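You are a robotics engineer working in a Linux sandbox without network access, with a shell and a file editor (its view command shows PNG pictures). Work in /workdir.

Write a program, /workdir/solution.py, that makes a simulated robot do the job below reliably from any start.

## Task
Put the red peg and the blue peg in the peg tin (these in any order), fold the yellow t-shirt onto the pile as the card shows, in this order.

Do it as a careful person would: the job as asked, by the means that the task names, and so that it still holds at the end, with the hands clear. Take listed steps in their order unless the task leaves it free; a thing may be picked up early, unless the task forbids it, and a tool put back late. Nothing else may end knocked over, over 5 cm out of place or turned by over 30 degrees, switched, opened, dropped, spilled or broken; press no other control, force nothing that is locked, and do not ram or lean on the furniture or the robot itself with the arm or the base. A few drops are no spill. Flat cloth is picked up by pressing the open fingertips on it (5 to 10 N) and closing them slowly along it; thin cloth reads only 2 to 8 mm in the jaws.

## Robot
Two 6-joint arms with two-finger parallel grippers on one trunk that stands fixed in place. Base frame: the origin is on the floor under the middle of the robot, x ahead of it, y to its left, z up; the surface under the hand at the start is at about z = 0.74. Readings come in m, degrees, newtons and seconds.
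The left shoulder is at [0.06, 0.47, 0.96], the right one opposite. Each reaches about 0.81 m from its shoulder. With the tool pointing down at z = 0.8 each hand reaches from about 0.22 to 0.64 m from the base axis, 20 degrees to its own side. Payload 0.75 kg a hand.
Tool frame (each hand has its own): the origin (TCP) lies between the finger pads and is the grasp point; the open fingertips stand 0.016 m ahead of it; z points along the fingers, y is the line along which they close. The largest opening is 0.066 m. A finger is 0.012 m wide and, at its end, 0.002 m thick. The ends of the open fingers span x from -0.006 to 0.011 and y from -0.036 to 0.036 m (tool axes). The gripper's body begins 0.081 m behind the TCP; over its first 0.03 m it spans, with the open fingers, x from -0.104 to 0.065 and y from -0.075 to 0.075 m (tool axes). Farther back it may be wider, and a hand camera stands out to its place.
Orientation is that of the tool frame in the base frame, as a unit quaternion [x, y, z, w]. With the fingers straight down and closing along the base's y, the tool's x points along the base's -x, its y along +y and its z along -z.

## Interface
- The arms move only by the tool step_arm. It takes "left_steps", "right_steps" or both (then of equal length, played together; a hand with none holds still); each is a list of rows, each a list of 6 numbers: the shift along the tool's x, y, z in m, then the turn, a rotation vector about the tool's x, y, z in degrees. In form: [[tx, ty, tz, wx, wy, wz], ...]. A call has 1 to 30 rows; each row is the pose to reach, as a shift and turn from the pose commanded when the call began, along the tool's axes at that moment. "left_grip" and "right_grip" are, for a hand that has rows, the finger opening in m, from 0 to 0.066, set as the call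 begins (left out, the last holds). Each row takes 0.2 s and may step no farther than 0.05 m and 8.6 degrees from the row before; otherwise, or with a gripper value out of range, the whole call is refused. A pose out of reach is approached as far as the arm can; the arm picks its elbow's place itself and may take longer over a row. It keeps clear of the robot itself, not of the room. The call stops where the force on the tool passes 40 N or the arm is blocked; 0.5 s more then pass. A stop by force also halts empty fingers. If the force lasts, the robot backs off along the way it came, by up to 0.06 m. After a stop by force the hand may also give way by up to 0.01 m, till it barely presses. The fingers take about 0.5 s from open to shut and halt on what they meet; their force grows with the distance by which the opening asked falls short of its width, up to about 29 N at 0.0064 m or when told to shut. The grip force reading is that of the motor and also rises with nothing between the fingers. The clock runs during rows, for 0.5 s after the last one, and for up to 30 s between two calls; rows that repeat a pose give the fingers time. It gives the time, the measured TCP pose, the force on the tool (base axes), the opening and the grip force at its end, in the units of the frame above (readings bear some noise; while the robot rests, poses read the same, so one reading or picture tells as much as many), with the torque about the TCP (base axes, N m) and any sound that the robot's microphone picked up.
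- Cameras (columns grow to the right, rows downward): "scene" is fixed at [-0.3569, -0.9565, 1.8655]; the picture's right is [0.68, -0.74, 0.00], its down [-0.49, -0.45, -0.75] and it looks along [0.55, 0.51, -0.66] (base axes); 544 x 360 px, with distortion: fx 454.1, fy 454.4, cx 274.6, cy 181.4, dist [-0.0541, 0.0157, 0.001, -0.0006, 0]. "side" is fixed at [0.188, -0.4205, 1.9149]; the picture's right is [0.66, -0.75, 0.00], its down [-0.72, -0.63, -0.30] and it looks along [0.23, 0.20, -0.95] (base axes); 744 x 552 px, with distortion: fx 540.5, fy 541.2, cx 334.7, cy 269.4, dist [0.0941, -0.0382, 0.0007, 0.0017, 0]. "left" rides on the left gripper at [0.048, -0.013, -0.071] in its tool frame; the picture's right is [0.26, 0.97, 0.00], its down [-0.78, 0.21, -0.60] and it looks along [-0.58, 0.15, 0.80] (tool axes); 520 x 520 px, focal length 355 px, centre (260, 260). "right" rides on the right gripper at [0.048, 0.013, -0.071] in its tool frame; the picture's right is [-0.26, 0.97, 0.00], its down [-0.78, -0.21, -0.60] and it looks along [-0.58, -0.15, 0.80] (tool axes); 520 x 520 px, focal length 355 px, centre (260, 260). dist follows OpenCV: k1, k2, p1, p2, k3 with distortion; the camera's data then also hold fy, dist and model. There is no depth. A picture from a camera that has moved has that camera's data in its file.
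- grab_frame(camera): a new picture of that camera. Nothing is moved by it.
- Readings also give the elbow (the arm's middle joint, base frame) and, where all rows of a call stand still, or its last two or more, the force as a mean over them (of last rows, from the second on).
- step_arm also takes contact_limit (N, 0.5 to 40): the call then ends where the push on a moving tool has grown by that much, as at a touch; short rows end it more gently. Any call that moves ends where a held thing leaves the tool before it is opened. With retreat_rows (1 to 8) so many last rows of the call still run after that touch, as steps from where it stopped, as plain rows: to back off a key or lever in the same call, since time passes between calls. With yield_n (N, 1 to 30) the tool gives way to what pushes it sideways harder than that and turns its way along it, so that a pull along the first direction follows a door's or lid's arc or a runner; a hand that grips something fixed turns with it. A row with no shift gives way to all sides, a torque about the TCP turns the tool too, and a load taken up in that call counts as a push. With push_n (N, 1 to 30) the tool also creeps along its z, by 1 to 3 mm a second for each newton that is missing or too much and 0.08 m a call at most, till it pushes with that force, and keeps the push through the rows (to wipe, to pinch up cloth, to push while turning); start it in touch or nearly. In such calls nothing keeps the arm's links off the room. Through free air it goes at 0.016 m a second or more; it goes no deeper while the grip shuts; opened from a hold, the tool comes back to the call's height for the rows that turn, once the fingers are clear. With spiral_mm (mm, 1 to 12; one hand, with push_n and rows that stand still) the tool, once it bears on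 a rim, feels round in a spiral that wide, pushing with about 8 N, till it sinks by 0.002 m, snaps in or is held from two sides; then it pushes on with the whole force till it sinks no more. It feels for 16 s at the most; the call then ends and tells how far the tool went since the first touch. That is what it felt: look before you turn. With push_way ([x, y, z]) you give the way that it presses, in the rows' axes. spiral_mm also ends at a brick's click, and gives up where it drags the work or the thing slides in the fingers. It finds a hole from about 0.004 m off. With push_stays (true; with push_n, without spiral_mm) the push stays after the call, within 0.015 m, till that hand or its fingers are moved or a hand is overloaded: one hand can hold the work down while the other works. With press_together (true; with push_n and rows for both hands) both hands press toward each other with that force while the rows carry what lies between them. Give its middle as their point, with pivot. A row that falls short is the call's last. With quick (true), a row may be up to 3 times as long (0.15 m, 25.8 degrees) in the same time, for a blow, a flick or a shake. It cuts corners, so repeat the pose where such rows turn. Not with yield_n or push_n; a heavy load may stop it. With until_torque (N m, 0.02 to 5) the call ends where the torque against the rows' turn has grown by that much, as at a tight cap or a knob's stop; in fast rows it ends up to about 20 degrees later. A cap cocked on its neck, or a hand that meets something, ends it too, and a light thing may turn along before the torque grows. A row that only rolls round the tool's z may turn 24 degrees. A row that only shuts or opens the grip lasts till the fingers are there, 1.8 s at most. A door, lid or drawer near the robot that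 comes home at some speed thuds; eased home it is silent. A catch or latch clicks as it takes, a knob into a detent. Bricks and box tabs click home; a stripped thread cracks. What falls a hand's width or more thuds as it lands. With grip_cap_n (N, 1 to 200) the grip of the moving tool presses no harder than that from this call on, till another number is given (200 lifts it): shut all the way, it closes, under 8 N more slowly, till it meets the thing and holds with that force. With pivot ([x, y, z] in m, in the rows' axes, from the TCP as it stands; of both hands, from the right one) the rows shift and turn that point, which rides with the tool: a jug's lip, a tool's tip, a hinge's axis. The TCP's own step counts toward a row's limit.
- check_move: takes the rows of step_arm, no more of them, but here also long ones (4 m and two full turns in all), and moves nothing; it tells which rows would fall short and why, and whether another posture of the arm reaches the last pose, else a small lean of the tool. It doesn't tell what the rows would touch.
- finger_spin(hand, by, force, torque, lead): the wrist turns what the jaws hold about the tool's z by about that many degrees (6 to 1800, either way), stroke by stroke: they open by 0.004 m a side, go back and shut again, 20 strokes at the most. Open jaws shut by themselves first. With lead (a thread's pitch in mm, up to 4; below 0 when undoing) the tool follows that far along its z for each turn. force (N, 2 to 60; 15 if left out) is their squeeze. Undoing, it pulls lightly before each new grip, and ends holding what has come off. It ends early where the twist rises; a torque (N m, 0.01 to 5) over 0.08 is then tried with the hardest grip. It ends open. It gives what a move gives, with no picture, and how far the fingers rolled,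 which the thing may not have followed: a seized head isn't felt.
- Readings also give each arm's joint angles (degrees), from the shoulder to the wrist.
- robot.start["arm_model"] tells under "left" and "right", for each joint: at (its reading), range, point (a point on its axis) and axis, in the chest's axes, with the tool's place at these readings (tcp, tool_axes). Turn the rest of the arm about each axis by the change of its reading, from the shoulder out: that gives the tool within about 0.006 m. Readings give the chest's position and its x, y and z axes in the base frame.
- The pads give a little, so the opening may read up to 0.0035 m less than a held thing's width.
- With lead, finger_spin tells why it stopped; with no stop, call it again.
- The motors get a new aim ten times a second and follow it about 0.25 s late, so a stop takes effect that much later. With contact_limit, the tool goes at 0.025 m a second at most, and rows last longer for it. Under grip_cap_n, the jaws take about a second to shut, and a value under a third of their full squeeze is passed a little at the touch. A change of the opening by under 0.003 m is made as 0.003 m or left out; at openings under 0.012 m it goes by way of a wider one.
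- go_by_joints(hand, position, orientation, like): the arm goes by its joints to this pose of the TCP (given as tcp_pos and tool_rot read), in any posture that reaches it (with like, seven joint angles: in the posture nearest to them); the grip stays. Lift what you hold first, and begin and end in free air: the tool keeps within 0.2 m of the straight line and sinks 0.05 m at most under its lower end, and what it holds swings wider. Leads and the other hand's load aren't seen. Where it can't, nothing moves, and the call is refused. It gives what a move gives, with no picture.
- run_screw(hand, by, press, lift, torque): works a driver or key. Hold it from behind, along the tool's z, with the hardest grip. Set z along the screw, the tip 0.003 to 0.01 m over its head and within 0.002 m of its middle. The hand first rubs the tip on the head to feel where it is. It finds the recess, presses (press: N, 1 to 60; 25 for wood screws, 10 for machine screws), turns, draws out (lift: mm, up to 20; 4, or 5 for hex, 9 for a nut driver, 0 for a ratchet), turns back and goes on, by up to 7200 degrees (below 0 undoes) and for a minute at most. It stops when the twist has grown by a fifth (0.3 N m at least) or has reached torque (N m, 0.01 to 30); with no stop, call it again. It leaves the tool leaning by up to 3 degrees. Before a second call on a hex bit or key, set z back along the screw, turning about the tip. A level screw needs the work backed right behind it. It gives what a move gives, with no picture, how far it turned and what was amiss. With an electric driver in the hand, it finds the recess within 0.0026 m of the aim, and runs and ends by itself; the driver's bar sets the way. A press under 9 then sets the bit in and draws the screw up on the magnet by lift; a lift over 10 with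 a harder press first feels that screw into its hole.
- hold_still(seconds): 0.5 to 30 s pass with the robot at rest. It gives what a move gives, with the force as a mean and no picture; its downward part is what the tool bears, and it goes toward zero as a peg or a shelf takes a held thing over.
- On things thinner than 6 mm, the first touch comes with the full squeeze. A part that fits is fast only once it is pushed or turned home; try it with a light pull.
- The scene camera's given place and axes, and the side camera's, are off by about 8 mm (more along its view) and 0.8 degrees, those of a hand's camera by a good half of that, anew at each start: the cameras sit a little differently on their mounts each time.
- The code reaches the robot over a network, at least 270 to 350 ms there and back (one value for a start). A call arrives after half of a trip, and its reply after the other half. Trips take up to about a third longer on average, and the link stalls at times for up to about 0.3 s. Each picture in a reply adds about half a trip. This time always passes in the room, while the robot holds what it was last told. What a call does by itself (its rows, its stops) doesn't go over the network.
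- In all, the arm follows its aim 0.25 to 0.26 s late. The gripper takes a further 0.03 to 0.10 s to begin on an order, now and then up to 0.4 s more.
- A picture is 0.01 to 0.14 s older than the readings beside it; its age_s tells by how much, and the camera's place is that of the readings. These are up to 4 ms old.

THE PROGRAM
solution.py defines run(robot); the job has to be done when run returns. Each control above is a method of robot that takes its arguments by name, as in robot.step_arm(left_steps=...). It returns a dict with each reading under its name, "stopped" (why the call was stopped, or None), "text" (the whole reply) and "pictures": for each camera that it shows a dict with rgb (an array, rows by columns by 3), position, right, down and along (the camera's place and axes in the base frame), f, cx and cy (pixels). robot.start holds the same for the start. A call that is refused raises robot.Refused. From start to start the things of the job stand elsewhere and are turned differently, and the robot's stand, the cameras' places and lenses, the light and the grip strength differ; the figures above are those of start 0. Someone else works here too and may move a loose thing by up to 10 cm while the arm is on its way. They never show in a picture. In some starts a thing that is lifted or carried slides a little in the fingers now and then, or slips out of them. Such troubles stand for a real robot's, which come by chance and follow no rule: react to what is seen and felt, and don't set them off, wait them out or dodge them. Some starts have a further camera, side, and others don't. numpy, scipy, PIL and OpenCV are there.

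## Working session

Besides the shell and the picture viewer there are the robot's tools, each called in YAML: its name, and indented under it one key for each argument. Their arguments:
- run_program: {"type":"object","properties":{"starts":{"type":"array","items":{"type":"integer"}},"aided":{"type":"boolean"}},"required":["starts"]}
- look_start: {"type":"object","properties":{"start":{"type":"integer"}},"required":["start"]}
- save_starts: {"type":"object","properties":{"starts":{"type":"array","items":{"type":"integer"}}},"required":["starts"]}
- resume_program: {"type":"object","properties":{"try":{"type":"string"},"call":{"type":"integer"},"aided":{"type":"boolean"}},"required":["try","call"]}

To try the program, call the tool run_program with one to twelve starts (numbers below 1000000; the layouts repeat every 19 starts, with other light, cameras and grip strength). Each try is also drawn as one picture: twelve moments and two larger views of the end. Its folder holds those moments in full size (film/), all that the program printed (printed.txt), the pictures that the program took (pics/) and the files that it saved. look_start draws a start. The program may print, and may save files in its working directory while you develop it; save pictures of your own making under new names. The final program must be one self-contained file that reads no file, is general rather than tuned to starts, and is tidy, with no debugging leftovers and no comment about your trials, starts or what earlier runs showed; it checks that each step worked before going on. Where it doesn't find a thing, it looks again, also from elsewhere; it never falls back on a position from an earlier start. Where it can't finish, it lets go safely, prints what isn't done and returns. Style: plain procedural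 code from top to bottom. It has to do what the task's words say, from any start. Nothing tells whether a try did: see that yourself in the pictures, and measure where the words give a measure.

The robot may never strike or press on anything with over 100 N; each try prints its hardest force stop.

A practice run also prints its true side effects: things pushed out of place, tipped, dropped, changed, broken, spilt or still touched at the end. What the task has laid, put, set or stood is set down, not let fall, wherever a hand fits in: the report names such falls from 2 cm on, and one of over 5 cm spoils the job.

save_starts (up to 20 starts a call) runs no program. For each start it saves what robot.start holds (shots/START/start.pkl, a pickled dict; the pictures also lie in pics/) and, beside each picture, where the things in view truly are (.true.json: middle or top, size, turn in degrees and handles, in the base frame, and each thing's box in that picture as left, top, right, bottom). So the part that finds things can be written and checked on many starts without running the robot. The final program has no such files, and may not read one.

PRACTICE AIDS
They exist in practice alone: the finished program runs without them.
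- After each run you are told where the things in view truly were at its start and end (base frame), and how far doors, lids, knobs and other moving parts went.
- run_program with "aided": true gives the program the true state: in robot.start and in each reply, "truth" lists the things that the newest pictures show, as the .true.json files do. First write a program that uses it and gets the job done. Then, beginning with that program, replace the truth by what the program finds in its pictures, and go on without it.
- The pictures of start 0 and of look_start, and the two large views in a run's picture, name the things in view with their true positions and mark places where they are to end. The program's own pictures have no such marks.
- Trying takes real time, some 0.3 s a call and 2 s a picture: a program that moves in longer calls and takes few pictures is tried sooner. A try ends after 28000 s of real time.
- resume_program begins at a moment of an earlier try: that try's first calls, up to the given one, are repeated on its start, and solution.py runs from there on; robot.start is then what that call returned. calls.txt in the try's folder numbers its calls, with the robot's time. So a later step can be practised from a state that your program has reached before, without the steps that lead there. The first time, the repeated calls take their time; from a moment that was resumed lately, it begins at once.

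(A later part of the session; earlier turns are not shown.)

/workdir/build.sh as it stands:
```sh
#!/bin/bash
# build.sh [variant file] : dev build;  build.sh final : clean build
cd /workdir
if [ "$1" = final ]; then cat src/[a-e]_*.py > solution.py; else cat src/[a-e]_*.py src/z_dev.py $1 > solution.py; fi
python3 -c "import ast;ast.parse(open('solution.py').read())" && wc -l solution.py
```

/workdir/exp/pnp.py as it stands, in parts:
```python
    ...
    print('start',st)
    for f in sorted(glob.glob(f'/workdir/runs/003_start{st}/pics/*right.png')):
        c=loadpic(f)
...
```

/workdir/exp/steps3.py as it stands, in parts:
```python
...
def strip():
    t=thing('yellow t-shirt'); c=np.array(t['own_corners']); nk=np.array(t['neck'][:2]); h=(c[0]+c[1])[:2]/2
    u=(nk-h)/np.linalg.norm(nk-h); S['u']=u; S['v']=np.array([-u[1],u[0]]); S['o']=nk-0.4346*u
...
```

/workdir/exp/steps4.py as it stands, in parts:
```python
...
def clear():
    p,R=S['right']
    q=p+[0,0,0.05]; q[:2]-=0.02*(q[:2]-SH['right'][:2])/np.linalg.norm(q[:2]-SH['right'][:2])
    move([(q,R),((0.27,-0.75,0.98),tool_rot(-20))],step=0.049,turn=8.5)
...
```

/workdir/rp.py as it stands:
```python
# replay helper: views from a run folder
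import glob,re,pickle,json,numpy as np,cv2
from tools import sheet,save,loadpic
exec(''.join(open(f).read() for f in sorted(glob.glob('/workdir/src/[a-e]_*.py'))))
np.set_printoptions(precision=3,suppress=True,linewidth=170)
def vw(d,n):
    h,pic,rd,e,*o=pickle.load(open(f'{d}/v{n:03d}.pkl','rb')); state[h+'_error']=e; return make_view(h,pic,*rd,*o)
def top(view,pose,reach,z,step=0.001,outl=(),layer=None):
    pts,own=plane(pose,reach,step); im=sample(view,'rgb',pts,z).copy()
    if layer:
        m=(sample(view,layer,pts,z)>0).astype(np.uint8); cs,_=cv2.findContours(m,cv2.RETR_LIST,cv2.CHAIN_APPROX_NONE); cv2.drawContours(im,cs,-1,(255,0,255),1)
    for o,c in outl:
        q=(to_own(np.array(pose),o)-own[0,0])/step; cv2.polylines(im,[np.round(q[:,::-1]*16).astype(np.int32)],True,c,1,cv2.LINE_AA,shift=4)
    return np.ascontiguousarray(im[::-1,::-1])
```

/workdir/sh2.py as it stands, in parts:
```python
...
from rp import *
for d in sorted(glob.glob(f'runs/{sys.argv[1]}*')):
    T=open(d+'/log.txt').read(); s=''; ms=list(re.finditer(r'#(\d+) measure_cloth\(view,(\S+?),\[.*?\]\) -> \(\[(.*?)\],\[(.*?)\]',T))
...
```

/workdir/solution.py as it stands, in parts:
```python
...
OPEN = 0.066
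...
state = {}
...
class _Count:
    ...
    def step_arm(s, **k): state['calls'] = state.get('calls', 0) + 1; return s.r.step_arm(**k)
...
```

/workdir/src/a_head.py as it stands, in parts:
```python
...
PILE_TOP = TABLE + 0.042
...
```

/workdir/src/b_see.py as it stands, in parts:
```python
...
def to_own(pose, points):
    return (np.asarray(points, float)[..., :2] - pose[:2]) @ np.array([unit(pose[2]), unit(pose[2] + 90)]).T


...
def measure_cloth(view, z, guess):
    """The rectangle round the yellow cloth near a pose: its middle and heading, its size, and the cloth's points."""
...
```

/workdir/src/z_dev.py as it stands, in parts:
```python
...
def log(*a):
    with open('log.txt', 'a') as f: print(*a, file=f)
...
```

```bash
cd /workdir; cat src/c_move.py src/d_pegs.py
```

```text
# ---------------------------------------------------------------- arms

def facing(heading, tilt=0.0, roll=0.0):
    """Fingers down, closing across the heading; tilt swings their tips toward the heading."""
    return (Rotation.from_euler("ZY", [heading, -tilt], degrees=True).as_matrix() @ np.diag([-1.0, 1, -1])
            @ Rotation.from_euler("z", roll, degrees=True).as_matrix())


def leaning(orientation, direction, angle):
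    """The same orientation with the fingertips swung toward a direction."""
    return Rotation.from_rotvec(np.radians(angle) * at_height(unit(direction - 90), 0)).as_matrix() @ orientation


def between(first, second, share):
    return first @ Rotation.from_rotvec(Rotation.from_matrix(first.T @ second).as_rotvec() * share).as_matrix()


def tips_at(point, orientation):
    """The tool's pose that puts the middle between its fingertips at a point."""
    return np.asarray(point, float) - TIP * orientation[:, 2], orientation


def as_read(hand, position, orientation):
    return position, wrist_error(hand, position, orientation).T @ orientation


def joint_angles(hand, position, orientation):
    """Shoulder, elbow and wrist pitch for a pose as it is read."""
    upper, fore = 0.3059, 0.3
    wrist = position - 0.2 * orientation[:, 2] - SHOULDER[hand]
    radius = np.hypot(wrist[0], wrist[1])
    elbow = np.arccos(np.clip((wrist @ wrist - upper ** 2 - fore ** 2) / (2 * upper * fore), -1, 1))
    shoulder = np.arctan2(radius, wrist[2]) - np.arctan2(fore * np.sin(elbow), upper + fore * np.cos(elbow))
    forearm = at_height(wrist[:2] / radius * np.sin(shoulder + elbow), np.cos(shoulder + elbow))
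    return np.degrees([shoulder, elbow, np.arccos(forearm @ orientation[:, 2])]) + [-11.3, 11.3, 0]


def feasible(hand, position, orientation):
    """Whether the arm reaches a pose with the gripper's body clear of the robot's stand."""
    read = as_read(hand, position, orientation)[1]
    shoulder, elbow, wrist = joint_angles(hand, position, read)
    corners = np.array([(x, y, -0.081) for x in (-0.104, 0.065) for y in (-0.075, 0.075)])
    body = np.concatenate([corners @ orientation.T, corners @ read.T]) + position
    return shoulder < 68 and elbow > 30 and wrist < 122 and bool(np.all((body[:, 0] > 0.175) | (body[:, 2] > 0.92)))


def upright(hand, points, heading, roll=0.0, tilt=0.0):
    """The orientation at a heading, as near to a tilt as may be, with which the fingertips reach all the points."""
    choices = [facing(heading, tilt + change, roll) for change in sorted(range(-20, 91), key=abs)]
    return next((c for c in choices if all(feasible(hand, *tips_at(p, c)) for p in points)), choices[0])


def reading(hand):
    reply = state["reply"]
    return np.array(reply[hand + "_tcp_pos"]), Rotation.from_quat(reply[hand + "_tool_rot"]).as_matrix()


def aim(hand):
    """The pose last commanded."""
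    position, orientation = state[hand]
    return position, wrist_error(hand, position, orientation) @ orientation


def gap(hand):
    return state["reply"][hand + "_finger_gap"]


def holds_peg():
    return 0.008 < gap("left") < 0.022


def move(hand, poses, step=0.045, grip=None, hold=0):
    """Takes the tool through poses, slowly where its joints have far to go.  Tells whether it got there."""
    rows = [state[hand]]
    for pose in poses:
        (p0, r0), (p1, r1) = rows[-1], as_read(hand, *pose)
        shares = np.linspace(0, 1, 21)
        joints = np.array([joint_angles(hand, p0 + (p1 - p0) * s, between(r0, r1, s)) for s in shares])
        least = max(np.linalg.norm(p1 - p0) / step, np.degrees(Rotation.from_matrix(r0.T @ r1).magnitude()) / 8.4) / 20
        cost = np.concatenate([[0], np.cumsum(np.maximum(np.abs(np.diff(joints[:, :2], axis=0)).max(1) / 8, least + 1e-9))])
        count = max(1, int(np.ceil(cost[-1] - 1e-6)))
        rows += [(p0 + (p1 - p0) * s, between(r0, r1, s))
                 for s in np.interp(np.linspace(0, cost[-1], count + 1)[1:], cost, shares)]
    rows = (rows[1:] or rows) + rows[-1:] * hold
    for first in range(0, len(rows), 30):
        p0, r0 = state[hand]
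        order = {hand + "_steps": [[*(r0.T @ (p - p0)).tolist(),
                                    *Rotation.from_matrix(r0.T @ r).as_rotvec(degrees=True).tolist()]
                                   for p, r in rows[first:first + 30]]}
        if grip is not None:
            order[hand + "_grip"] = float(grip)
        reply = state["reply"] = state["robot"].step_arm(**order)
        if reply["stopped"] or "out of reach" in reply["text"]:
            state[hand] = reading(hand)
            return False
        state[hand] = rows[first:first + 30][-1]
    return True


def travel(hand, position, orientation):
    """Goes to a pose by a way that stays well over the table and what is on it.  Empty fingers open."""
    here, turned = aim(hand)
    safe, grip = (TIN_RIM + 0.06, None) if hand == "left" and holds_peg() else (TABLE + 0.12, OPEN)
    stops = []
    if np.linalg.norm((position - here)[:2]) > 0.05 or position[2] > safe + 0.005:
        if here[2] < safe - 0.01:
            stops.append((at_height(here[:2] - 0.02 * unit(bearing(here - SHOULDER[hand])), safe), turned))
        if position[2] < safe - 0.01:
            stops.append((at_height(position, safe), orientation))
    if not move(hand, stops + [(position, orientation)], grip=grip):
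        move(hand, [(position, orientation)], step=0.025, grip=grip)


def lag(hand):
    """How far the tool is short of its command, sideways."""
    return at_height(state[hand][0] - reading(hand)[0], 0)


def softness(position):
    """How far the right hand gives way upward for each newton."""
    return np.sum((position - SHOULDER["right"])[:2] ** 2) / 210


def press(position, orientation, force):
    """Lowers the right hand, coming from just above, till it presses with this force at about this pose.

    Gives the offset from that pose that it is then aiming at.
    """
    move("right", [(position + UP * 0.012, orientation)], step=0.012)
    idle = state["reply"]["right_force"][2]
    offset = 0.7 * lag("right") - UP * 0.6 * force * softness(position)
    for _ in range(8):
        move("right", [(position + offset, orientation)], step=0.006)
        missing = force - max(state["reply"]["right_force"][2] - idle, 0)
        if missing < 2:
            break
        offset = offset - UP * np.clip(missing * softness(position), 0.002, 0.008)
    return aim("right")[0] - position


def take_picture(hand):
    reply = state["reply"] = {**state["reply"], **state["robot"].grab_frame(camera=hand)}
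    return make_view(hand, reply["pictures"][hand], *reading(hand), gap(hand) > OPEN - 0.003)


def look(hand, point, distance, heading=None):
    """Aims the hand's camera at a point, as nearly from above as the arm allows, and takes a picture."""
    heading = bearing(point - SHOULDER[hand]) if heading is None else heading
    offset = np.array([0.048 - 0.44 * distance, (0.013 - 0.115 * distance) * MIRROR[hand], 0.89 * distance - 0.071])
    for tilt in range(-20, 50, 3):
        orientation = facing(heading, tilt)
        if feasible(hand, point - orientation @ offset, orientation):
            break
    travel(hand, point - orientation @ offset, orientation)
    return take_picture(hand)


def hover(hand, point, orientation, height=0.06):
    """Holds the open fingertips over a point and takes a picture."""
    travel(hand, *tips_at(point + UP * height, orientation))
    return take_picture(hand)


# ---------------------------------------------------------------- pegs

PEG_AREA = ((0.44, 0.12), (0.25, 0.36))         # middle and half size of the left hand's part of the table
PEG_LOOKOUTS = [(0.38, 0.15), (0.36, 0.0), (0.38, 0.28), (0.33, -0.1), (0.52, 0.1), (0.3, 0.1), (0.52, 0.3)]


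def calibrate_left(shirt):
    """Finds the left wrist's error from the shirt, whose true pose the right hand has measured."""
    views = [look("left", on(shirt, u, v), 0.42) for u, v in ((0.28, 0.2), (0.12, 0.14))]
    guesses = [(pitch, side, 0) for pitch in (-4, 0, 4) for side in (-4, 0, 4)]
    fit_outline(views, "yellow", SHIRT, TABLE + 0.002, shirt, freedom=0, wrists=guesses)
    agree = max(search_outline(view, "yellow", SHIRT, TABLE + 0.002, shirt, 0.004, [0], 0.004)[1] for view in views)
    if agree < 0.8 or np.abs(state["left_error"]).max() > 9:
        state["left_error"] = np.zeros(3)


def heading_of(orientation):
    return bearing(orientation[:, 1]) - 90


def reaches(point, orientation):
    return all(feasible("left", *tips_at(point + UP * z, orientation)) for z in (-0.004, 0.07))


def grip_over(point, axis):
    """An orientation of the left hand that closes across an axis at a point; None if out of reach."""
    outward = bearing(point - SHOULDER["left"])
    now = np.clip(wrap(heading_of(aim("left")[1]) - outward), -60, 60)
    roll = now + wrap(axis - outward - now, 180)
    rolls = [roll, wrap(roll + 180)] if abs(now) < 35 and abs(roll) > 55 else [roll]
    for angle, roll, direction in product(range(0, 31, 3), rolls, (outward, outward / 2 - 90, 180)):
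        orientation = leaning(facing(outward + roll), direction, angle)
        if reaches(point, orientation):
            return orientation
    return None


def locate_tin(tin=None):
    """Finds the tin from close by, and from above if need be.  Gives its pose and the close view, or None."""
    heading = 0 if tin is None else tin[2]
    for spot in [None] + PEG_LOOKOUTS:
        if spot is not None:
            tin = find_tin(look("left", at_height(spot, TABLE), 0.4), PEG_AREA[0], 0.33)
        for _ in range(3):
            orientation = None if tin is None else grip_over(at_height(tin, TIN_RIM), tin[2])
            if orientation is None:
                break
            view = hover("left", at_height(tin[:2] + 0.035 * orientation[:2, 0], TIN_RIM), orientation, 0.045)
            before, tin = tin, find_tin(view, tin, 0.12)
            if tin is not None and np.linalg.norm(tin[:2] - before[:2]) < 0.015:
                return np.array([*tin[:2], heading + wrap(tin[2] - heading, 180)]), view
    return None


def in_tin(view, colour, tin):
    """The place of a peg's head in the tin's frame; None if it isn't seen in there."""
    places = [to_own(tin, head.mean(0)) for head in blobs(view, colour, PEG_TOP + 0.004, tin, 0.1, 0.001) if len(head) > 60]
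    return next((place for place in places if np.all(np.abs(place) < (0.066, 0.033))), None)


def locate_peg(colour, hint=None):
    """Finds a peg from above, then from just over it.  Gives its pose, or None."""
    for spot in ([] if hint is None else [hint[:2]]) + PEG_LOOKOUTS:
        peg = find_peg(look("left", at_height(spot, TABLE), 0.38), colour, *PEG_AREA)
        for _ in range(3):
            orientation = None if peg is None else grip_over(at_height(peg, TABLE), peg[2])
            if orientation is None:
                break
            view = hover("left", at_height(peg[:2] - 0.025 * unit(heading_of(orientation)), TABLE), orientation, 0.065)
            before, peg = peg, find_peg(view, colour, peg, 0.15)
            if peg is not None and np.linalg.norm(peg[:2] - before[:2]) < 0.02:
                return peg
    return None


def lower_to(point, orientation, entry=None, grip=None):
    """Brings the left hand's fingertips down to a point, allowing for how the arm trails its command.

    Down to the height of the tin's rim they keep over `entry`.  Gives how far above the point they came to rest.
    """
    entry = point if entry is None else entry
    move("left", [tips_at(entry + UP * height, orientation) for height in (0.07, 0.045)], step=0.03, grip=grip)
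    trail = np.zeros(3)
    for stop in (entry + UP * 0.033, entry + UP * 0.021, point + UP * 0.015, point, point):
        trail = 0.3 * trail + 0.7 * (state["left"][0] - reading("left")[0])
        move("left", [tips_at(stop + trail, orientation)], step=0.012)
        short = reading("left")[0][2] - tips_at(point, orientation)[0][2]
        if short < 0.004 or state["reply"]["left_force"][2] > 10:
            break
    return short


def lift_left(grip=None):
    move("left", [(at_height(reading("left")[0], TIN_RIM + 0.06), aim("left")[1])], step=0.02, grip=grip)


def tin_stayed(tin, orientation):
    """Looks past the peg in the hand at one end of the tin, and tells whether that is still in its place."""
    rim = at_height(tin, TIN_RIM)
    choices = [leaning(orientation, bearing(rim - SHOULDER["left"]), angle) for angle in range(0, 21, 4)]
    poses = [(rim - choice @ (-0.055, -0.062, 0.096), choice) for choice in choices]
    travel("left", *next((pose for pose in poses if feasible("left", *pose)), poses[0]))
    return search_outline(take_picture("left"), "green", TIN, TIN_RIM, tin, 0.008, [0], 0.001)[1] > 0.75


def carry_peg(peg, tin, offset):
    """Takes a peg by its middle and lays it in the tin, `offset` from the middle line, or else back on the table.

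    Gives the place where the hand ended.
    """
    home = at_height(peg, TABLE + 0.003)
    grasp = grip_over(home, peg[2])
    if grasp is None:
        return peg
    lower_to(home, grasp, grip=0.042)
    move("left", [], grip=0.0, hold=2)
    for allowed in (0.011, 0.017):                                          # at last it may lie on the other peg
        lift_left()
        slot, entry = (on(tin, 0, v, 0.009) for v in (offset, np.clip(offset, -0.012, 0.012)))
        release = grip_over(slot, tin[2])
        if release is None or not (holds_peg() and tin_stayed(tin, release) and holds_peg()):
            break
        leant = leaning(release, tin[2] + 90 * np.sign(offset), 12)          # keeps the outer finger off the wall
        if reaches(slot, leant):
            release = leant
        slant = UP * 0.045 * abs((release @ grasp.T @ way(peg[2]))[2])      # one end of the peg hangs this much lower
        if lower_to(slot + slant, release, entry + slant) < allowed:
            move("left", [], grip=gap("left") + 0.008, hold=1)
            break
        offset += 0.003 * np.sign(offset)
    if holds_peg():
        lift_left()
        travel("left", *tips_at(home + UP * 0.07, grasp))
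        lower_to(home, grasp)
        move("left", [], grip=0.03, hold=1)
    lift_left(max(gap("left"), 0.022))
    return reading("left")[0]


def put_pegs_in_tin():
    """Gives the colours of the pegs that are not seen in the tin at the end."""
    missing, tin, hints = ["red", "blue"], None, {}
    for attempt in range(9):
        found = locate_tin(tin)
        if found is None:
            break
        tin, view = found
        places = {colour: in_tin(view, colour, tin) if colour in hints else None for colour in ("red", "blue")}
        missing = [colour for colour, place in places.items() if place is None]
        if not missing or attempt == 8:
            break
        colour = missing[attempt // 3 % len(missing)]
        peg = locate_peg(colour, hints.get(colour))
        if peg is not None:
            taken = [place[1] for place in places.values() if place is not None]
            offset = np.copysign(np.clip(0.026 - abs(taken[0]), 0.012, 0.021), -taken[0]) if taken else 0.012
            hints[colour] = carry_peg(peg, tin, offset)
    return missing
```

```bash
cd /workdir; python3 - <<'E'
s=open('src/c_move.py').read()
s=s.replace("""            order[hand + "_grip"] = float(grip)
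        reply = state["reply"] = state["robot"].step_arm(**order)
""","""            order[hand + "_grip"] = float(min(grip, OPEN))
        try:
            reply = state["reply"] = state["robot"].step_arm(**order)
        except state["robot"].Refused:
            return False
""")
open('src/c_move.py','w').write(s)
E
./build.sh final; cp solution.py var/final1.py; python3 -m pyflakes solution.py 2>&1 | head; grep -n "open(\|import \|print(\|#" solution.py | cut -c1-170 | grep -v "# -----"; python3 - <<'E'
import re
s=open('/workdir/solution.py').read()
for n in re.findall(r'^def (\w+)',s,re.M)+re.findall(r'^([A-Z_]+) =',s,re.M):
    if len(re.findall(r'\b'+n+r'\b',s))<2: print('unused',n)
print(max(len(l) for l in s.split('\n')))
E
```

```text
1153 solution.py
python3.13: No module named pyflakes
6:from itertools import product
8:import cv2
9:import numpy as np
10:from scipy.optimize import least_squares
11:from scipy.spatial.transform import Rotation
16:TIP = 0.016                                     # the fingertips stand this far ahead of the TCP
20:# Outlines in each thing's own frame.  For garments the first axis runs from hem to collar.
24:NECK = np.array([0.44, 0.06])                   # the left end of the collar
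25:SLEEVE_GRIP = np.array([0.317, 0.209])          # the place pinched on the left sleeve
36:FOCAL, CENTRE = 355.0, np.array([260, 260])     # of the hand cameras, in pixels
37:WOOD = np.array([0.27, 0.32])                   # the table's usual colour: log of red to green, and of green to blue
38:# The open fingers in the right hand's picture, tip corner first; the left hand's is its mirror image.
41:# What the left hand's fingers and a peg between them hide of its picture.
160:    yellow, glare = gold - 0.7 * warm, green > 180                          # colours are paler in glare
518:PEG_AREA = ((0.44, 0.12), (0.25, 0.36))         # middle and half size of the left hand's part of the table
632:    for allowed in (0.011, 0.017):                                          # at last it may lie on the other peg
638:        leant = leaning(release, tin[2] + 90 * np.sign(offset), 12)          # keeps the outer finger off the wall
641:        slant = UP * 0.045 * abs((release @ grasp.T @ way(peg[2]))[2])      # one end of the peg hangs this much lower
678:SLEEVE_END = np.array([0.312, -0.017])          # the pinched place of the left sleeve is laid here
679:CORNER_TRAVEL = 0.139                           # a corner of the hem is carried this far inward
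680:HEM_TRAVEL = 0.34                               # and its middle this far toward the collar
681:# The hem's way: share of the distance, height, tilt of the hand.
684:# The fingertips' ways in smoothing the hem and the edge that was pinched: place, height.
687:# The pinched edge's way in turning over: up (share of the width, height), then across the pile (place, height).
690:LAYING_OFFSET = np.array([0.002, 0.011])        # the hand aims this far off its mark on the pile,
691:LAYING_DRIFT = np.array([0.002, -0.001])        # and this much more for each degree that its wrist is off sideways
692:TURN_DISTANCE = 0.27                            # between the middles of the folded shirt and the pile before that
695:WEIGHT = np.array([-0.01, 0.0])                 # the folded shirt's middle of weight,
696:SPREAD = 0.076                                  # and how far its weight lies from there on the mean
697:# Where its edges hold all its layers together: outward heading, share of the way from the edge's middle.
699:PINCH_LEANS = (0, 2, 3.5)                       # how far the hand leans in each try at pinching a flat edge
700:CLOSING = (0.05, 0.035, 0.022)                  # the stages in which the fingers close on the folded shirt
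926:    end = end - along * np.clip(18 * (gap("right") - 0.007), 0, 0.04)       # a thick pinch holds more of the length
1009:        if outward != -90 and askew(packet, pile) < 0.022:                  # a pinch on the other edges leaves a dent
1031:    end = start + on(packet, *pull) - on(packet, 0, 0) + 0.004 * inward     # the pinch itself draws the edge out a little
1148:        print("Not done: the tin lacks the " + " and the ".join(missing) + " peg, and the t-shirt is not folded.")
1153:    print("Done." if problem is None else "Not done: " + problem + ".")
unused run
132
```

run_program:
  starts: [1444,1445,1446,1448,1451,1452,1455,1456,1460,1461,1468,1472]

```text
start 1444: the program ran to its end; ended at 341 s after 217 calls; force stops 0; side effects: none; picture: runs/068_start1444/film.png
truly, at the start (base frame, m): red peg middle [0.324, 0.203, 0.748], turned -159.0 degrees; wash tin top [0.395, 0.07, 0.744], turned -90.0 degrees; blue peg middle [0.28, 0.014, 0.748], turned 105.0 degrees; yellow t-shirt middle [0.431, -0.279, 0.742], its own corners (two of the hem, then the upper outer ends) [[0.209, -0.458, 0.742], [0.191, -0.125, 0.742], [0.533, -0.021, 0.743], [0.559, -0.526, 0.743]], the middle of its top edge [0.634, -0.269, 0.742], 100% lying open; peg tin middle [0.395, 0.07, 0.757], turned -90.0 degrees
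truly, at the end (base frame, m): red peg middle [0.409, 0.068, 0.752], turned -92.0 degrees; wash tin top [0.388, 0.072, 0.744], turned -89.0 degrees; blue peg middle [0.374, 0.079, 0.752], turned 90.0 degrees; yellow t-shirt middle [0.332, -0.702, 0.796], its own corners (two of the hem, then the upper outer ends) [[0.421, -0.694, 0.786], [0.399, -0.731, 0.789], [0.4, -0.67, 0.793], [0.362, -0.771, 0.798]], the middle of its top edge [0.449, -0.729, 0.783], 28% lying open; folded blue t-shirt middle [0.344, -0.709, 0.771], turned -105.0 degrees; folded green t-shirt middle [0.354, -0.709, 0.75], turned -108.0 degrees
Done.

start 1445: the program ran to its end; ended at 368 s after 227 calls; force stops 0; side effects: none; picture: runs/068_start1445/film.png
truly, at the start (base frame, m): red peg middle [0.322, 0.294, 0.748], turned -81.0 degrees; wash tin top [0.445, 0.22, 0.744], turned -90.0 degrees; blue peg middle [0.41, 0.106, 0.748], turned 21.0 degrees; yellow t-shirt middle [0.481, -0.129, 0.742], its own corners (two of the hem, then the upper outer ends) [[0.259, -0.308, 0.742], [0.241, 0.025, 0.742], [0.583, 0.129, 0.743], [0.609, -0.376, 0.743]], the middle of its top edge [0.684, -0.119, 0.742], 100% lying open; peg tin middle [0.445, 0.22, 0.757], turned -90.0 degrees
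truly, at the end (base frame, m): red peg middle [0.423, 0.218, 0.752], turned -87.0 degrees; wash tin top [0.444, 0.22, 0.744], turned -90.0 degrees; blue peg middle [0.454, 0.22, 0.752], turned 91.0 degrees; yellow t-shirt middle [0.383, -0.502, 0.796], its own corners (two of the hem, then the upper outer ends) [[0.471, -0.491, 0.791], [0.46, -0.523, 0.789], [0.436, -0.45, 0.795], [0.418, -0.551, 0.795]], the middle of its top edge [0.501, -0.519, 0.783], 27% lying open; folded blue t-shirt middle [0.393, -0.514, 0.771], turned -94.0 degrees; folded green t-shirt middle [0.403, -0.515, 0.75], turned -97.0 degrees; peg tin middle [0.444, 0.22, 0.757], turned -90.0 degrees
Done.

start 1446: the program ran to its end; ended at 333 s after 203 calls; force stops 1, the hardest at 41 N; side effects: none; picture: runs/068_start1446/film.png
truly, at the start (base frame, m): red peg middle [0.291, 0.068, 0.748], turned -33.0 degrees; wash tin top [0.445, 0.12, 0.744], turned -90.0 degrees; blue peg middle [0.454, 0.281, 0.748], turned 5.0 degrees; yellow t-shirt middle [0.481, -0.229, 0.742], its own corners (two of the hem, then the upper outer ends) [[0.259, -0.408, 0.742], [0.241, -0.075, 0.742], [0.583, 0.029, 0.743], [0.609, -0.476, 0.743]], the middle of its top edge [0.684, -0.219, 0.742], 100% lying open; peg tin middle [0.445, 0.12, 0.757], turned -90.0 degrees
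truly, at the end (base frame, m): red peg middle [0.463, 0.126, 0.752], turned -90.0 degrees; wash tin top [0.44, 0.122, 0.744], turned -90.0 degrees; blue peg middle [0.426, 0.116, 0.752], turned 90.0 degrees; yellow t-shirt middle [0.37, -0.63, 0.794], its own corners (two of the hem, then the upper outer ends) [[0.455, -0.587, 0.787], [0.435, -0.661, 0.789], [0.43, -0.582, 0.791], [0.414, -0.696, 0.797]], the middle of its top edge [0.497, -0.636, 0.781], 29% lying open; folded blue t-shirt middle [0.379, -0.637, 0.771], turned -93.0 degrees; folded green t-shirt middle [0.389, -0.636, 0.75], turned -96.0 degrees; peg tin middle [0.44, 0.122, 0.757], turned -90.0 degrees
Done.

start 1448: the program ran to its end; ended at 333 s after 205 calls; force stops 0; side effects: none; picture: runs/068_start1448/film.png
truly, at the start (base frame, m): red peg middle [0.369, 0.033, 0.748], turned -163.0 degrees; wash tin top [0.418, 0.176, 0.744], turned -157.0 degrees; blue peg middle [0.268, 0.248, 0.748], turned 170.0 degrees; yellow t-shirt middle [0.481, -0.229, 0.742], its own corners (two of the hem, then the upper outer ends) [[0.259, -0.408, 0.742], [0.241, -0.075, 0.742], [0.583, 0.029, 0.743], [0.609, -0.476, 0.743]], the middle of its top edge [0.684, -0.219, 0.742], 100% lying open; peg tin middle [0.418, 0.176, 0.757], turned -157.0 degrees
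truly, at the end (base frame, m): red peg middle [0.409, 0.192, 0.752], turned -157.0 degrees; wash tin top [0.416, 0.178, 0.744], turned -157.0 degrees; blue peg middle [0.422, 0.166, 0.752], turned -156.0 degrees; yellow t-shirt middle [0.436, -0.642, 0.796], its own corners (two of the hem, then the upper outer ends) [[0.502, -0.673, 0.789], [0.513, -0.661, 0.792], [0.5, -0.607, 0.788], [0.475, -0.701, 0.797]], the middle of its top edge [0.555, -0.648, 0.783], 27% lying open; folded blue t-shirt middle [0.449, -0.641, 0.771], turned -98.0 degrees; folded green t-shirt middle [0.459, -0.644, 0.75], turned -101.0 degrees; peg tin middle [0.416, 0.178, 0.757], turned -157.0 degrees
Done.

start 1451: the program ran to its end; ended at 357 s after 205 calls; force stops 0; side effects: none; picture: runs/068_start1451/film.png
truly, at the start (base frame, m): red peg middle [0.352, 0.227, 0.748], turned -32.0 degrees; wash tin top [0.445, 0.12, 0.744], turned -90.0 degrees; blue peg middle [0.298, 0.072, 0.748], turned -154.0 degrees; yellow t-shirt middle [0.481, -0.23, 0.742], its own corners (two of the hem, then the upper outer ends) [[0.259, -0.408, 0.742], [0.241, -0.076, 0.742], [0.583, 0.028, 0.743], [0.609, -0.476, 0.743]], the middle of its top edge [0.684, -0.219, 0.742], 100% lying open; peg tin middle [0.445, 0.12, 0.757], turned -90.0 degrees
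truly, at the end (base frame, m): red peg middle [0.421, 0.122, 0.752], turned -90.0 degrees; wash tin top [0.444, 0.12, 0.744], turned -90.0 degrees; blue peg middle [0.454, 0.118, 0.752], turned -89.0 degrees; yellow t-shirt middle [0.439, -0.665, 0.795], its own corners (two of the hem, then the upper outer ends) [[0.514, -0.667, 0.789], [0.516, -0.652, 0.795], [0.486, -0.617, 0.79], [0.503, -0.691, 0.799]], the middle of its top edge [0.549, -0.608, 0.783], 28% lying open; folded blue t-shirt middle [0.446, -0.647, 0.771], turned -76.0 degrees; folded green t-shirt middle [0.456, -0.634, 0.75], turned -78.0 degrees; peg tin middle [0.444, 0.12, 0.757], turned -90.0 degrees
Done.

start 1452: the program ran to its end; ended at 337 s after 205 calls; force stops 0; side effects: none; picture: runs/068_start1452/film.png
truly, at the start (base frame, m): red peg middle [0.464, 0.157, 0.748], turned 82.0 degrees; wash tin top [0.352, 0.241, 0.744], turned -9.0 degrees; blue peg middle [0.302, 0.011, 0.748], turned -4.0 degrees; yellow t-shirt middle [0.481, -0.23, 0.742], its own corners (two of the hem, then the upper outer ends) [[0.259, -0.408, 0.742], [0.241, -0.076, 0.742], [0.583, 0.028, 0.743], [0.609, -0.476, 0.743]], the middle of its top edge [0.684, -0.219, 0.742], 100% lying open; peg tin middle [0.352, 0.241, 0.757], turned -9.0 degrees
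truly, at the end (base frame, m): red peg middle [0.354, 0.253, 0.752], turned 171.0 degrees; wash tin top [0.352, 0.239, 0.744], turned -9.0 degrees; blue peg middle [0.352, 0.223, 0.752], turned -9.0 degrees; yellow t-shirt middle [0.395, -0.594, 0.795], its own corners (two of the hem, then the upper outer ends) [[0.51, -0.608, 0.787], [0.442, -0.657, 0.79], [0.453, -0.576, 0.791], [0.43, -0.642, 0.796]], the middle of its top edge [0.5, -0.64, 0.783], 30% lying open; folded blue t-shirt middle [0.397, -0.605, 0.771], turned -116.0 degrees; folded green t-shirt middle [0.406, -0.601, 0.75], turned -119.0 degrees; peg tin middle [0.352, 0.239, 0.757], turned -9.0 degrees
Not done: the folded t-shirt does not lie square on the pile.

start 1455: the program ran to its end; ended at 347 s after 208 calls; force stops 0; side effects: none; picture: runs/068_start1455/film.png
truly, at the start (base frame, m): red peg middle [0.3, 0.028, 0.748], turned 65.0 degrees; wash tin top [0.445, 0.07, 0.744], turned -90.0 degrees; blue peg middle [0.343, 0.161, 0.748], turned 141.0 degrees; yellow t-shirt middle [0.481, -0.28, 0.742], its own corners (two of the hem, then the upper outer ends) [[0.259, -0.458, 0.742], [0.241, -0.126, 0.742], [0.583, -0.022, 0.743], [0.609, -0.526, 0.743]], the middle of its top edge [0.684, -0.269, 0.742], 100% lying open; peg tin middle [0.445, 0.07, 0.757], turned -90.0 degrees
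truly, at the end (base frame, m): red peg middle [0.457, 0.07, 0.752], turned 89.0 degrees; wash tin top [0.44, 0.071, 0.744], turned -90.0 degrees; blue peg middle [0.425, 0.074, 0.752], turned 91.0 degrees; yellow t-shirt middle [0.402, -0.676, 0.796], its own corners (two of the hem, then the upper outer ends) [[0.469, -0.71, 0.79], [0.477, -0.721, 0.786], [0.47, -0.634, 0.795], [0.443, -0.733, 0.801]], the middle of its top edge [0.521, -0.683, 0.783], 27% lying open; folded blue t-shirt middle [0.414, -0.679, 0.771], turned -98.0 degrees; folded green t-shirt middle [0.424, -0.683, 0.75], turned -101.0 degrees
Done.

start 1456: the program ran to its end; ended at 334 s after 210 calls; force stops 0; side effects: none; picture: runs/068_start1456/film.png
truly, at the start (base frame, m): red peg middle [0.431, 0.008, 0.748], turned 67.0 degrees; wash tin top [0.326, 0.114, 0.744], turned -177.0 degrees; blue peg middle [0.294, -0.12, 0.748], turned 157.0 degrees; yellow t-shirt middle [0.481, -0.33, 0.742], its own corners (two of the hem, then the upper outer ends) [[0.259, -0.508, 0.742], [0.241, -0.176, 0.742], [0.583, -0.072, 0.743], [0.609, -0.576, 0.743]], the middle of its top edge [0.684, -0.319, 0.742], 100% lying open; peg tin middle [0.326, 0.114, 0.757], turned -177.0 degrees; folded blue t-shirt middle [0.366, -0.677, 0.771], turned -87.0 degrees; folded green t-shirt middle [0.377, -0.671, 0.75], turned -90.0 degrees; folding card middle [0.816, -0.509, 0.873], turned -87.0 degrees
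truly, at the end (base frame, m): red peg middle [0.325, 0.13, 0.752], turned 3.0 degrees; wash tin top [0.326, 0.116, 0.744], turned -177.0 degrees; blue peg middle [0.322, 0.102, 0.752], turned 180.0 degrees; yellow t-shirt middle [0.357, -0.674, 0.796], its own corners (two of the hem, then the upper outer ends) [[0.427, -0.701, 0.787], [0.431, -0.685, 0.794], [0.417, -0.632, 0.787], [0.401, -0.73, 0.807]], the middle of its top edge [0.479, -0.673, 0.783], 27% lying open; folded blue t-shirt middle [0.366, -0.677, 0.771], turned -87.0 degrees; folded green t-shirt middle [0.377, -0.671, 0.75], turned -90.0 degrees; peg tin middle [0.326, 0.116, 0.757], turned -177.0 degrees
Done.

start 1460: the program ran to its end; ended at 333 s after 207 calls; force stops 0; side effects: none; picture: runs/068_start1460/film.png
truly, at the start (base frame, m): red peg middle [0.377, 0.029, 0.748], turned 54.0 degrees; wash tin top [0.346, 0.244, 0.744], turned -176.0 degrees; blue peg middle [0.294, 0.116, 0.748], turned 57.0 degrees; yellow t-shirt middle [0.481, -0.23, 0.742], its own corners (two of the hem, then the upper outer ends) [[0.259, -0.408, 0.742], [0.241, -0.076, 0.742], [0.583, 0.028, 0.743], [0.609, -0.476, 0.743]], the middle of its top edge [0.684, -0.219, 0.742], 100% lying open; peg tin middle [0.346, 0.244, 0.757], turned -176.0 degrees
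truly, at the end (base frame, m): red peg middle [0.343, 0.261, 0.752], turned 4.0 degrees; wash tin top [0.346, 0.244, 0.744], turned -176.0 degrees; blue peg middle [0.353, 0.236, 0.752], turned 7.0 degrees; yellow t-shirt middle [0.459, -0.635, 0.796], its own corners (two of the hem, then the upper outer ends) [[0.537, -0.654, 0.79], [0.531, -0.644, 0.794], [0.518, -0.601, 0.791], [0.503, -0.68, 0.797]], the middle of its top edge [0.569, -0.618, 0.783], 27% lying open; peg tin middle [0.346, 0.244, 0.757], turned -176.0 degrees; folded blue t-shirt middle [0.473, -0.632, 0.771], turned -93.0 degrees; folded green t-shirt middle [0.483, -0.632, 0.75], turned -96.0 degrees
Done.

start 1461: the program ran to its end; ended at 329 s after 208 calls; force stops 0; side effects: none; picture: runs/068_start1461/film.png
truly, at the start (base frame, m): red peg middle [0.328, 0.06, 0.748], turned -82.0 degrees; wash tin top [0.495, 0.12, 0.744], turned -90.0 degrees; blue peg middle [0.392, 0.129, 0.748], turned 123.0 degrees; yellow t-shirt middle [0.531, -0.23, 0.742], its own corners (two of the hem, then the upper outer ends) [[0.309, -0.408, 0.742], [0.291, -0.076, 0.742], [0.633, 0.028, 0.743], [0.659, -0.476, 0.743]], the middle of its top edge [0.734, -0.219, 0.742], 100% lying open; peg tin middle [0.495, 0.12, 0.757], turned -90.0 degrees
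truly, at the end (base frame, m): red peg middle [0.512, 0.121, 0.752], turned -93.0 degrees; wash tin top [0.493, 0.119, 0.744], turned -89.0 degrees; blue peg middle [0.479, 0.126, 0.752], turned 91.0 degrees; yellow t-shirt middle [0.448, -0.609, 0.796], its own corners (two of the hem, then the upper outer ends) [[0.528, -0.546, 0.786], [0.528, -0.614, 0.786], [0.489, -0.544, 0.792], [0.503, -0.641, 0.799]], the middle of its top edge [0.563, -0.59, 0.783], 28% lying open; folded blue t-shirt middle [0.455, -0.606, 0.771], turned -76.0 degrees; folded green t-shirt middle [0.465, -0.594, 0.75], turned -78.0 degrees
Done.

start 1468: the program ran to its end; ended at 358 s after 217 calls; force stops 1, the hardest at 47 N; side effects: none; picture: runs/068_start1468/film.png
truly, at the start (base frame, m): red peg middle [0.276, 0.146, 0.748], turned -151.0 degrees; wash tin top [0.395, 0.02, 0.744], turned -90.0 degrees; blue peg middle [0.255, -0.077, 0.748], turned 26.0 degrees; yellow t-shirt middle [0.431, -0.33, 0.742], its own corners (two of the hem, then the upper outer ends) [[0.209, -0.508, 0.742], [0.191, -0.176, 0.742], [0.533, -0.072, 0.743], [0.559, -0.576, 0.743]], the middle of its top edge [0.634, -0.319, 0.742], 100% lying open; peg tin middle [0.395, 0.02, 0.757], turned -90.0 degrees; folded blue t-shirt middle [0.367, -0.737, 0.771], turned -72.0 degrees; folded green t-shirt middle [0.376, -0.726, 0.75], turned -75.0 degrees; folding card middle [0.789, -0.509, 0.873], turned -85.0 degrees
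truly, at the end (base frame, m): red peg middle [0.407, 0.016, 0.752], turned -90.0 degrees; wash tin top [0.39, 0.021, 0.744], turned -90.0 degrees; blue peg middle [0.377, 0.022, 0.752], turned 88.0 degrees; yellow t-shirt middle [0.355, -0.733, 0.796], its own corners (two of the hem, then the upper outer ends) [[0.413, -0.638, 0.79], [0.424, -0.731, 0.793], [0.392, -0.658, 0.792], [0.421, -0.75, 0.801]], the middle of its top edge [0.444, -0.679, 0.783], 28% lying open; folded blue t-shirt middle [0.367, -0.737, 0.771], turned -72.0 degrees; folded green t-shirt middle [0.376, -0.726, 0.75], turned -75.0 degrees
Done.

start 1472: the program ran to its end; ended at 332 s after 199 calls; force stops 2, the hardest at 53 N; side effects: none; picture: runs/068_start1472/film.png
truly, at the start (base frame, m): red peg middle [0.388, 0.013, 0.748], turned 99.0 degrees; wash tin top [0.495, 0.02, 0.744], turned -90.0 degrees; blue peg middle [0.402, 0.18, 0.748], turned -90.0 degrees; yellow t-shirt middle [0.531, -0.329, 0.742], its own corners (two of the hem, then the upper outer ends) [[0.309, -0.508, 0.742], [0.291, -0.175, 0.742], [0.633, -0.071, 0.743], [0.659, -0.575, 0.743]], the middle of its top edge [0.734, -0.319, 0.742], 100% lying open; peg tin middle [0.495, 0.02, 0.757], turned -90.0 degrees
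truly, at the end (base frame, m): red peg middle [0.476, 0.023, 0.752], turned 89.0 degrees; wash tin top [0.492, 0.022, 0.744], turned -88.0 degrees; blue peg middle [0.51, 0.027, 0.752], turned -91.0 degrees; yellow t-shirt middle [0.51, -0.745, 0.796], its own corners (two of the hem, then the upper outer ends) [[0.589, -0.678, 0.791], [0.58, -0.744, 0.788], [0.554, -0.686, 0.791], [0.564, -0.799, 0.796]], the middle of its top edge [0.628, -0.726, 0.783], 27% lying open
Done.
```

```bash
cd /workdir; cat > last.py <<'E'
# last.py RUN : the last right-hand picture of each try, turned upright
import sys,glob,cv2,numpy as np
ims=[]
for d in sorted(glob.glob(f'runs/{sys.argv[1]}*')):
    im=cv2.imread(sorted(glob.glob(d+'/pics/*right.png'))[-1])[::-1,::-1]
    im=cv2.resize(im[120:500,90:430],None,fx=0.95,fy=0.95,interpolation=cv2.INTER_AREA).copy()
    cv2.putText(im,d[-4:]+' '+open(d+'/printed.txt').read()[:8].strip(),(3,16),0,0.55,(0,255,0),2); ims.append(im)
while len(ims)%6: ims.append(ims[0]*0)
cv2.imwrite('v/a.png',np.vstack([np.hstack(ims[i:i+6]) for i in range(0,len(ims),6)]))
E
python3 last.py 068
```

```text
(no output)
```

View /workdir/v/a.png

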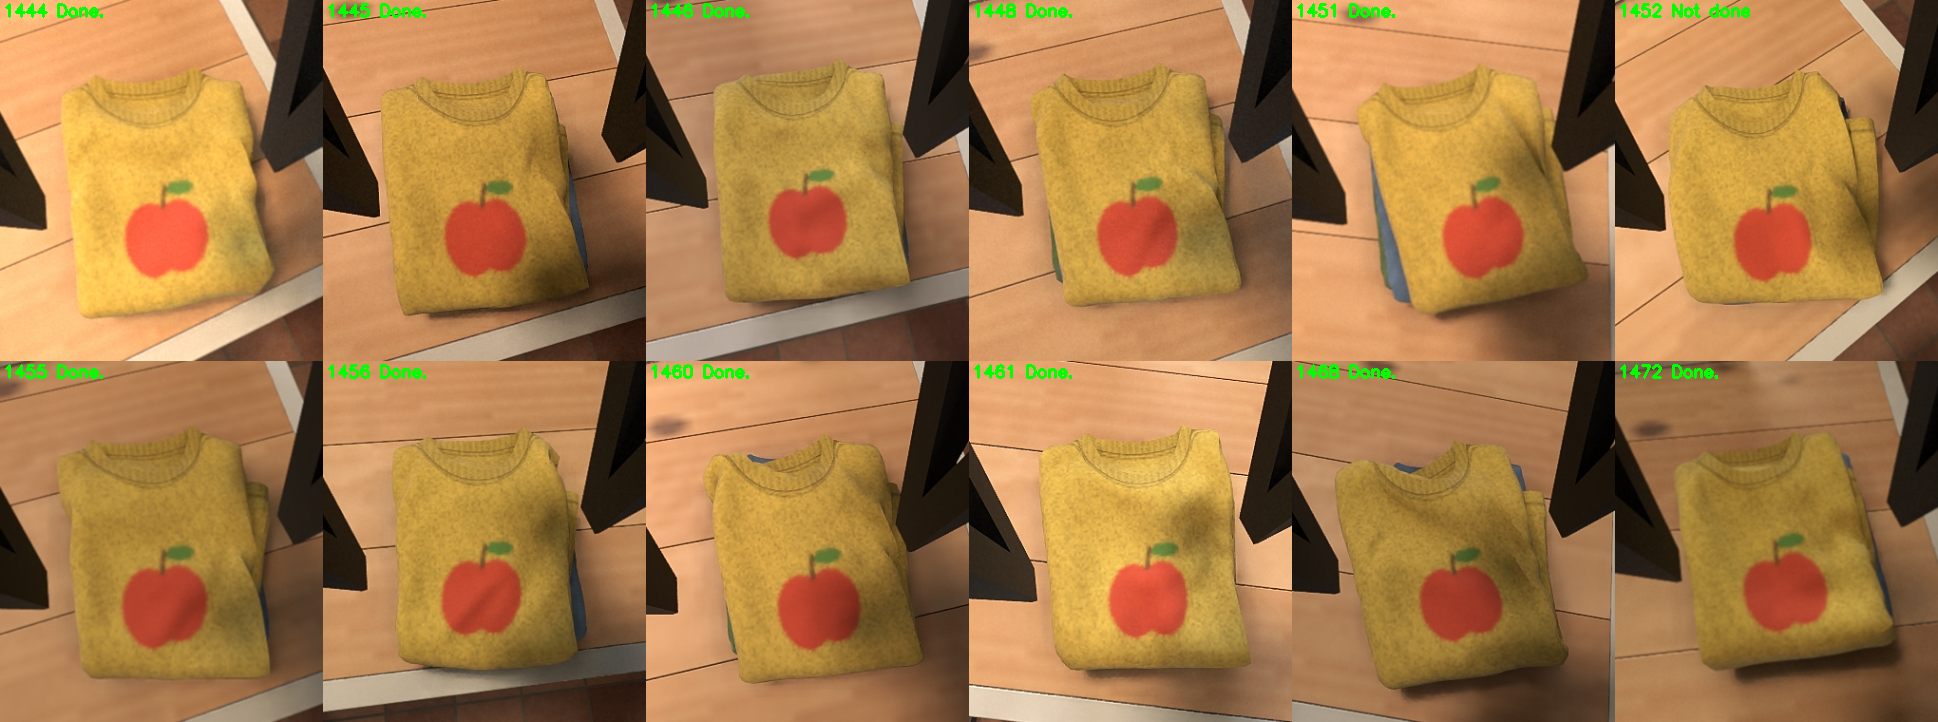

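```bash
cd /workdir; cat > sp.py <<'E'
# sp.py RUN... : right edge profile of the laid shirt, in the pile's frame (first look)
import sys
from rp import *
for a in sys.argv[1:]:
  for d in sorted(glob.glob(f'runs/{a}*')):
    T=open(d+'/log.txt').read(); L=T.split('\n'); l=[l for l in L if 'measure_cloth' in l and '0.7940' in l]
    if not l: continue
    l=l[0]; n=int(re.search(r'#(\d+)',l).group(1)); p=np.array([float(x) for x in re.search(r'\[(.*?)\]',l).group(1).split()])
    state.clear()
    for f in sorted(glob.glob(d+'/v*.pkl')):
        if pickle.load(open(f,'rb'))[0]=='right' and int(f[-7:-4])<n and (int(f[-7:-4])<6 or int(f[-7:-4])>n-60): vw(d,int(f[-7:-4]))
    r=measure_cloth(vw(d,n),PILE_TOP+0.012,p); q=to_own(p,r[2])
    us=np.arange(-0.09,0.101,0.015)
    def ext(s): return np.array([(s*q[np.abs(q[:,0]-u)<0.003,1]).max(initial=0)*1000 for u in us]).round().astype(int)
    R=ext(-1); Lf=ext(1)
    print(d[5:8],d[-4:],'R',' '.join(f'{x:3d}' for x in R),'| L',Lf[1],Lf[6],Lf[11],'| step',R[7:11].max()-R[11])
E
python3 sp.py 065 066 067_start143 063
```

```text
065 1333 R  79  80  84  86  87  89  91  93  96  94  90  89  87 | L 87 87 87 | step 7
065 1338 R  86  91  95  99 103 105 103 102 106 108 103 106 102 | L 77 78 77 | step 2
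065 1354 R  85  90  92  92  92  94  99  98 103 100 101 100 100 | L 76 77 81 | step 3
065 1362 R 129 123 119 119 117 108 104 102 107 108 110 110 107 | L 52 66 86 | step 0
065 1373 R  92  93  94  94  96  99  95  97 102 103 100  96  95 | L 77 80 85 | step 7
065 1392 R  93  92  93  97  99 100  97  94  95 102  88  86  86 | L 71 75 85 | step 16
065 1404 R 112 110 107 105 106 106 107 110 112 119 121 123 121 | L 59 63 64 | step -2
065 1406 R  89  86  85  88  91  93  96  99 101  99  93  88  87 | L 80 82 89 | step 13
065 1408 R  81  85  90  96  97 101 102 100 103 108  94  99  95 | L 83 84 85 | step 9
065 1410 R  92  96 100 102 106  95  91  90  94 100 106 112 102 | L 73 73 76 | step -6
065 1415 R  82  83  82  87  90  93  88  88  93  98  85  82  77 | L 88 88 95 | step 16
065 1423 R 100  98 100 102 105  95  91  91  96 102 110 112 113 | L 64 68 71 | step -2
066 1426 R  89  88  89  88  87  88  88  89  94  99 100 101  89 | L 74 80 92 | step -1
066 1428 R  73  75  74  76  76  78  82  86  89  89  83  79  78 | L 90 95 98 | step 10
066 1430 R  76  78  79  80  80  79  82  85  85  85  85  85  85 | L 90 94 98 | step 0
066 1431 R  92  91  91  88  90  91  95  94  98  99  96  98  97 | L 72 78 89 | step 1
066 1433 R  98  99  98  97  99 103 106 102 102 106 101 102  98 | L 64 73 88 | step 4
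066 1434 R  83  84  85  87  90  93  94  95 100 101  84  83  82 | L 85 94 102 | step 18
066 1435 R  83  85  87  91  94  98  84  79  82  87  93  99 104 | L 93 90 91 | step -6
066 1438 R  76  75  77  78  81  82  85  88  91  96  84  85  85 | L 89 94 99 | step 11
066 1439 R  71  72  75  77  80  83  86  84  85  90  83  81  80 | L 93 96 98 | step 9
066 1440 R  67  68  68  65  65  68  73  76  79  82  81  77  73 | L 93 96 100 | step 5
066 1442 R  90  92  94  96  98  89  85  83  88  94 100 106 110 | L 82 83 85 | step -6
066 1443 R  89  88  89  92  97 100 100  93  90  93 100  98  99 | L 71 82 97 | step 2
067 1430 R  81  80  81  78  85  86  88  90  91  92  82  84  82 | L 102 101 101 | step 8
067 1431 R  88  87  85  82  84  83  83  84  85  86  80  65  61 | L 107 113 96 | step 21
067 1433 R  73  75  78  84  88  93  98 100 100  95  82  86  88 | L 97 97 97 | step 14
067 1434 R  76  77  78  79  80  81  84  89  91  92  86  74  73 | L 109 100 111 | step 18
067 1435 R  89  90  90  90  94  96  86  82  82  88  94  99  98 | L 88 95 100 | step -5
067 1438 R  84  84  85  85  84  84  85  86  88  91  81  82  75 | L 93 106 110 | step 9
063 1402 R  63  65  70  74  74  79  84  87  90  92  95  97  98 | L 84 89 97 | step -2
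063 1403 R  79  80  81  82  85  87  90  93  97  76  73  71  70 | L 107 96 124 | step 26
063 1404 R  74  75  76  82  90  94 100 104 106 108 101  84  84 | L 88 90 100 | step 24
063 1405 R  86  85  82  83  87  91  91  90  87  91  99 100  99 | L 85 88 90 | step -1
063 1406 R  82  82  84  86  89  92  95  97  98  97  79  77  76 | L 87 91 102 | step 21
063 1407 R  76  76  77  78  81  84  84  85  90  93  80  78  69 | L 90 91 94 | step 15
063 1408 R  70  73  79  84  85  89  90  93  97  98  84  85  80 | L 105 106 107 | step 13
063 1410 R  63  67  71  77  81  85  89  91  95  95  79  76  77 | L 97 97 93 | step 19
063 1412 R  82  81  80  80  82  85  89  92  96  97  90  65  61 | L 88 98 97 | step 32
063 1415 R  77  75  78  81  84  87  90  91  96  97  84  85  80 | L 91 90 94 | step 12
063 1416 R  82  88  89  93  96  97  92  92  98 104 108 104 103 | L 82 83 81 | step 4
063 1423 R  98  98  97  98  99  97  93  93  98 104 105 107 109 | L 69 73 79 | step -2
```

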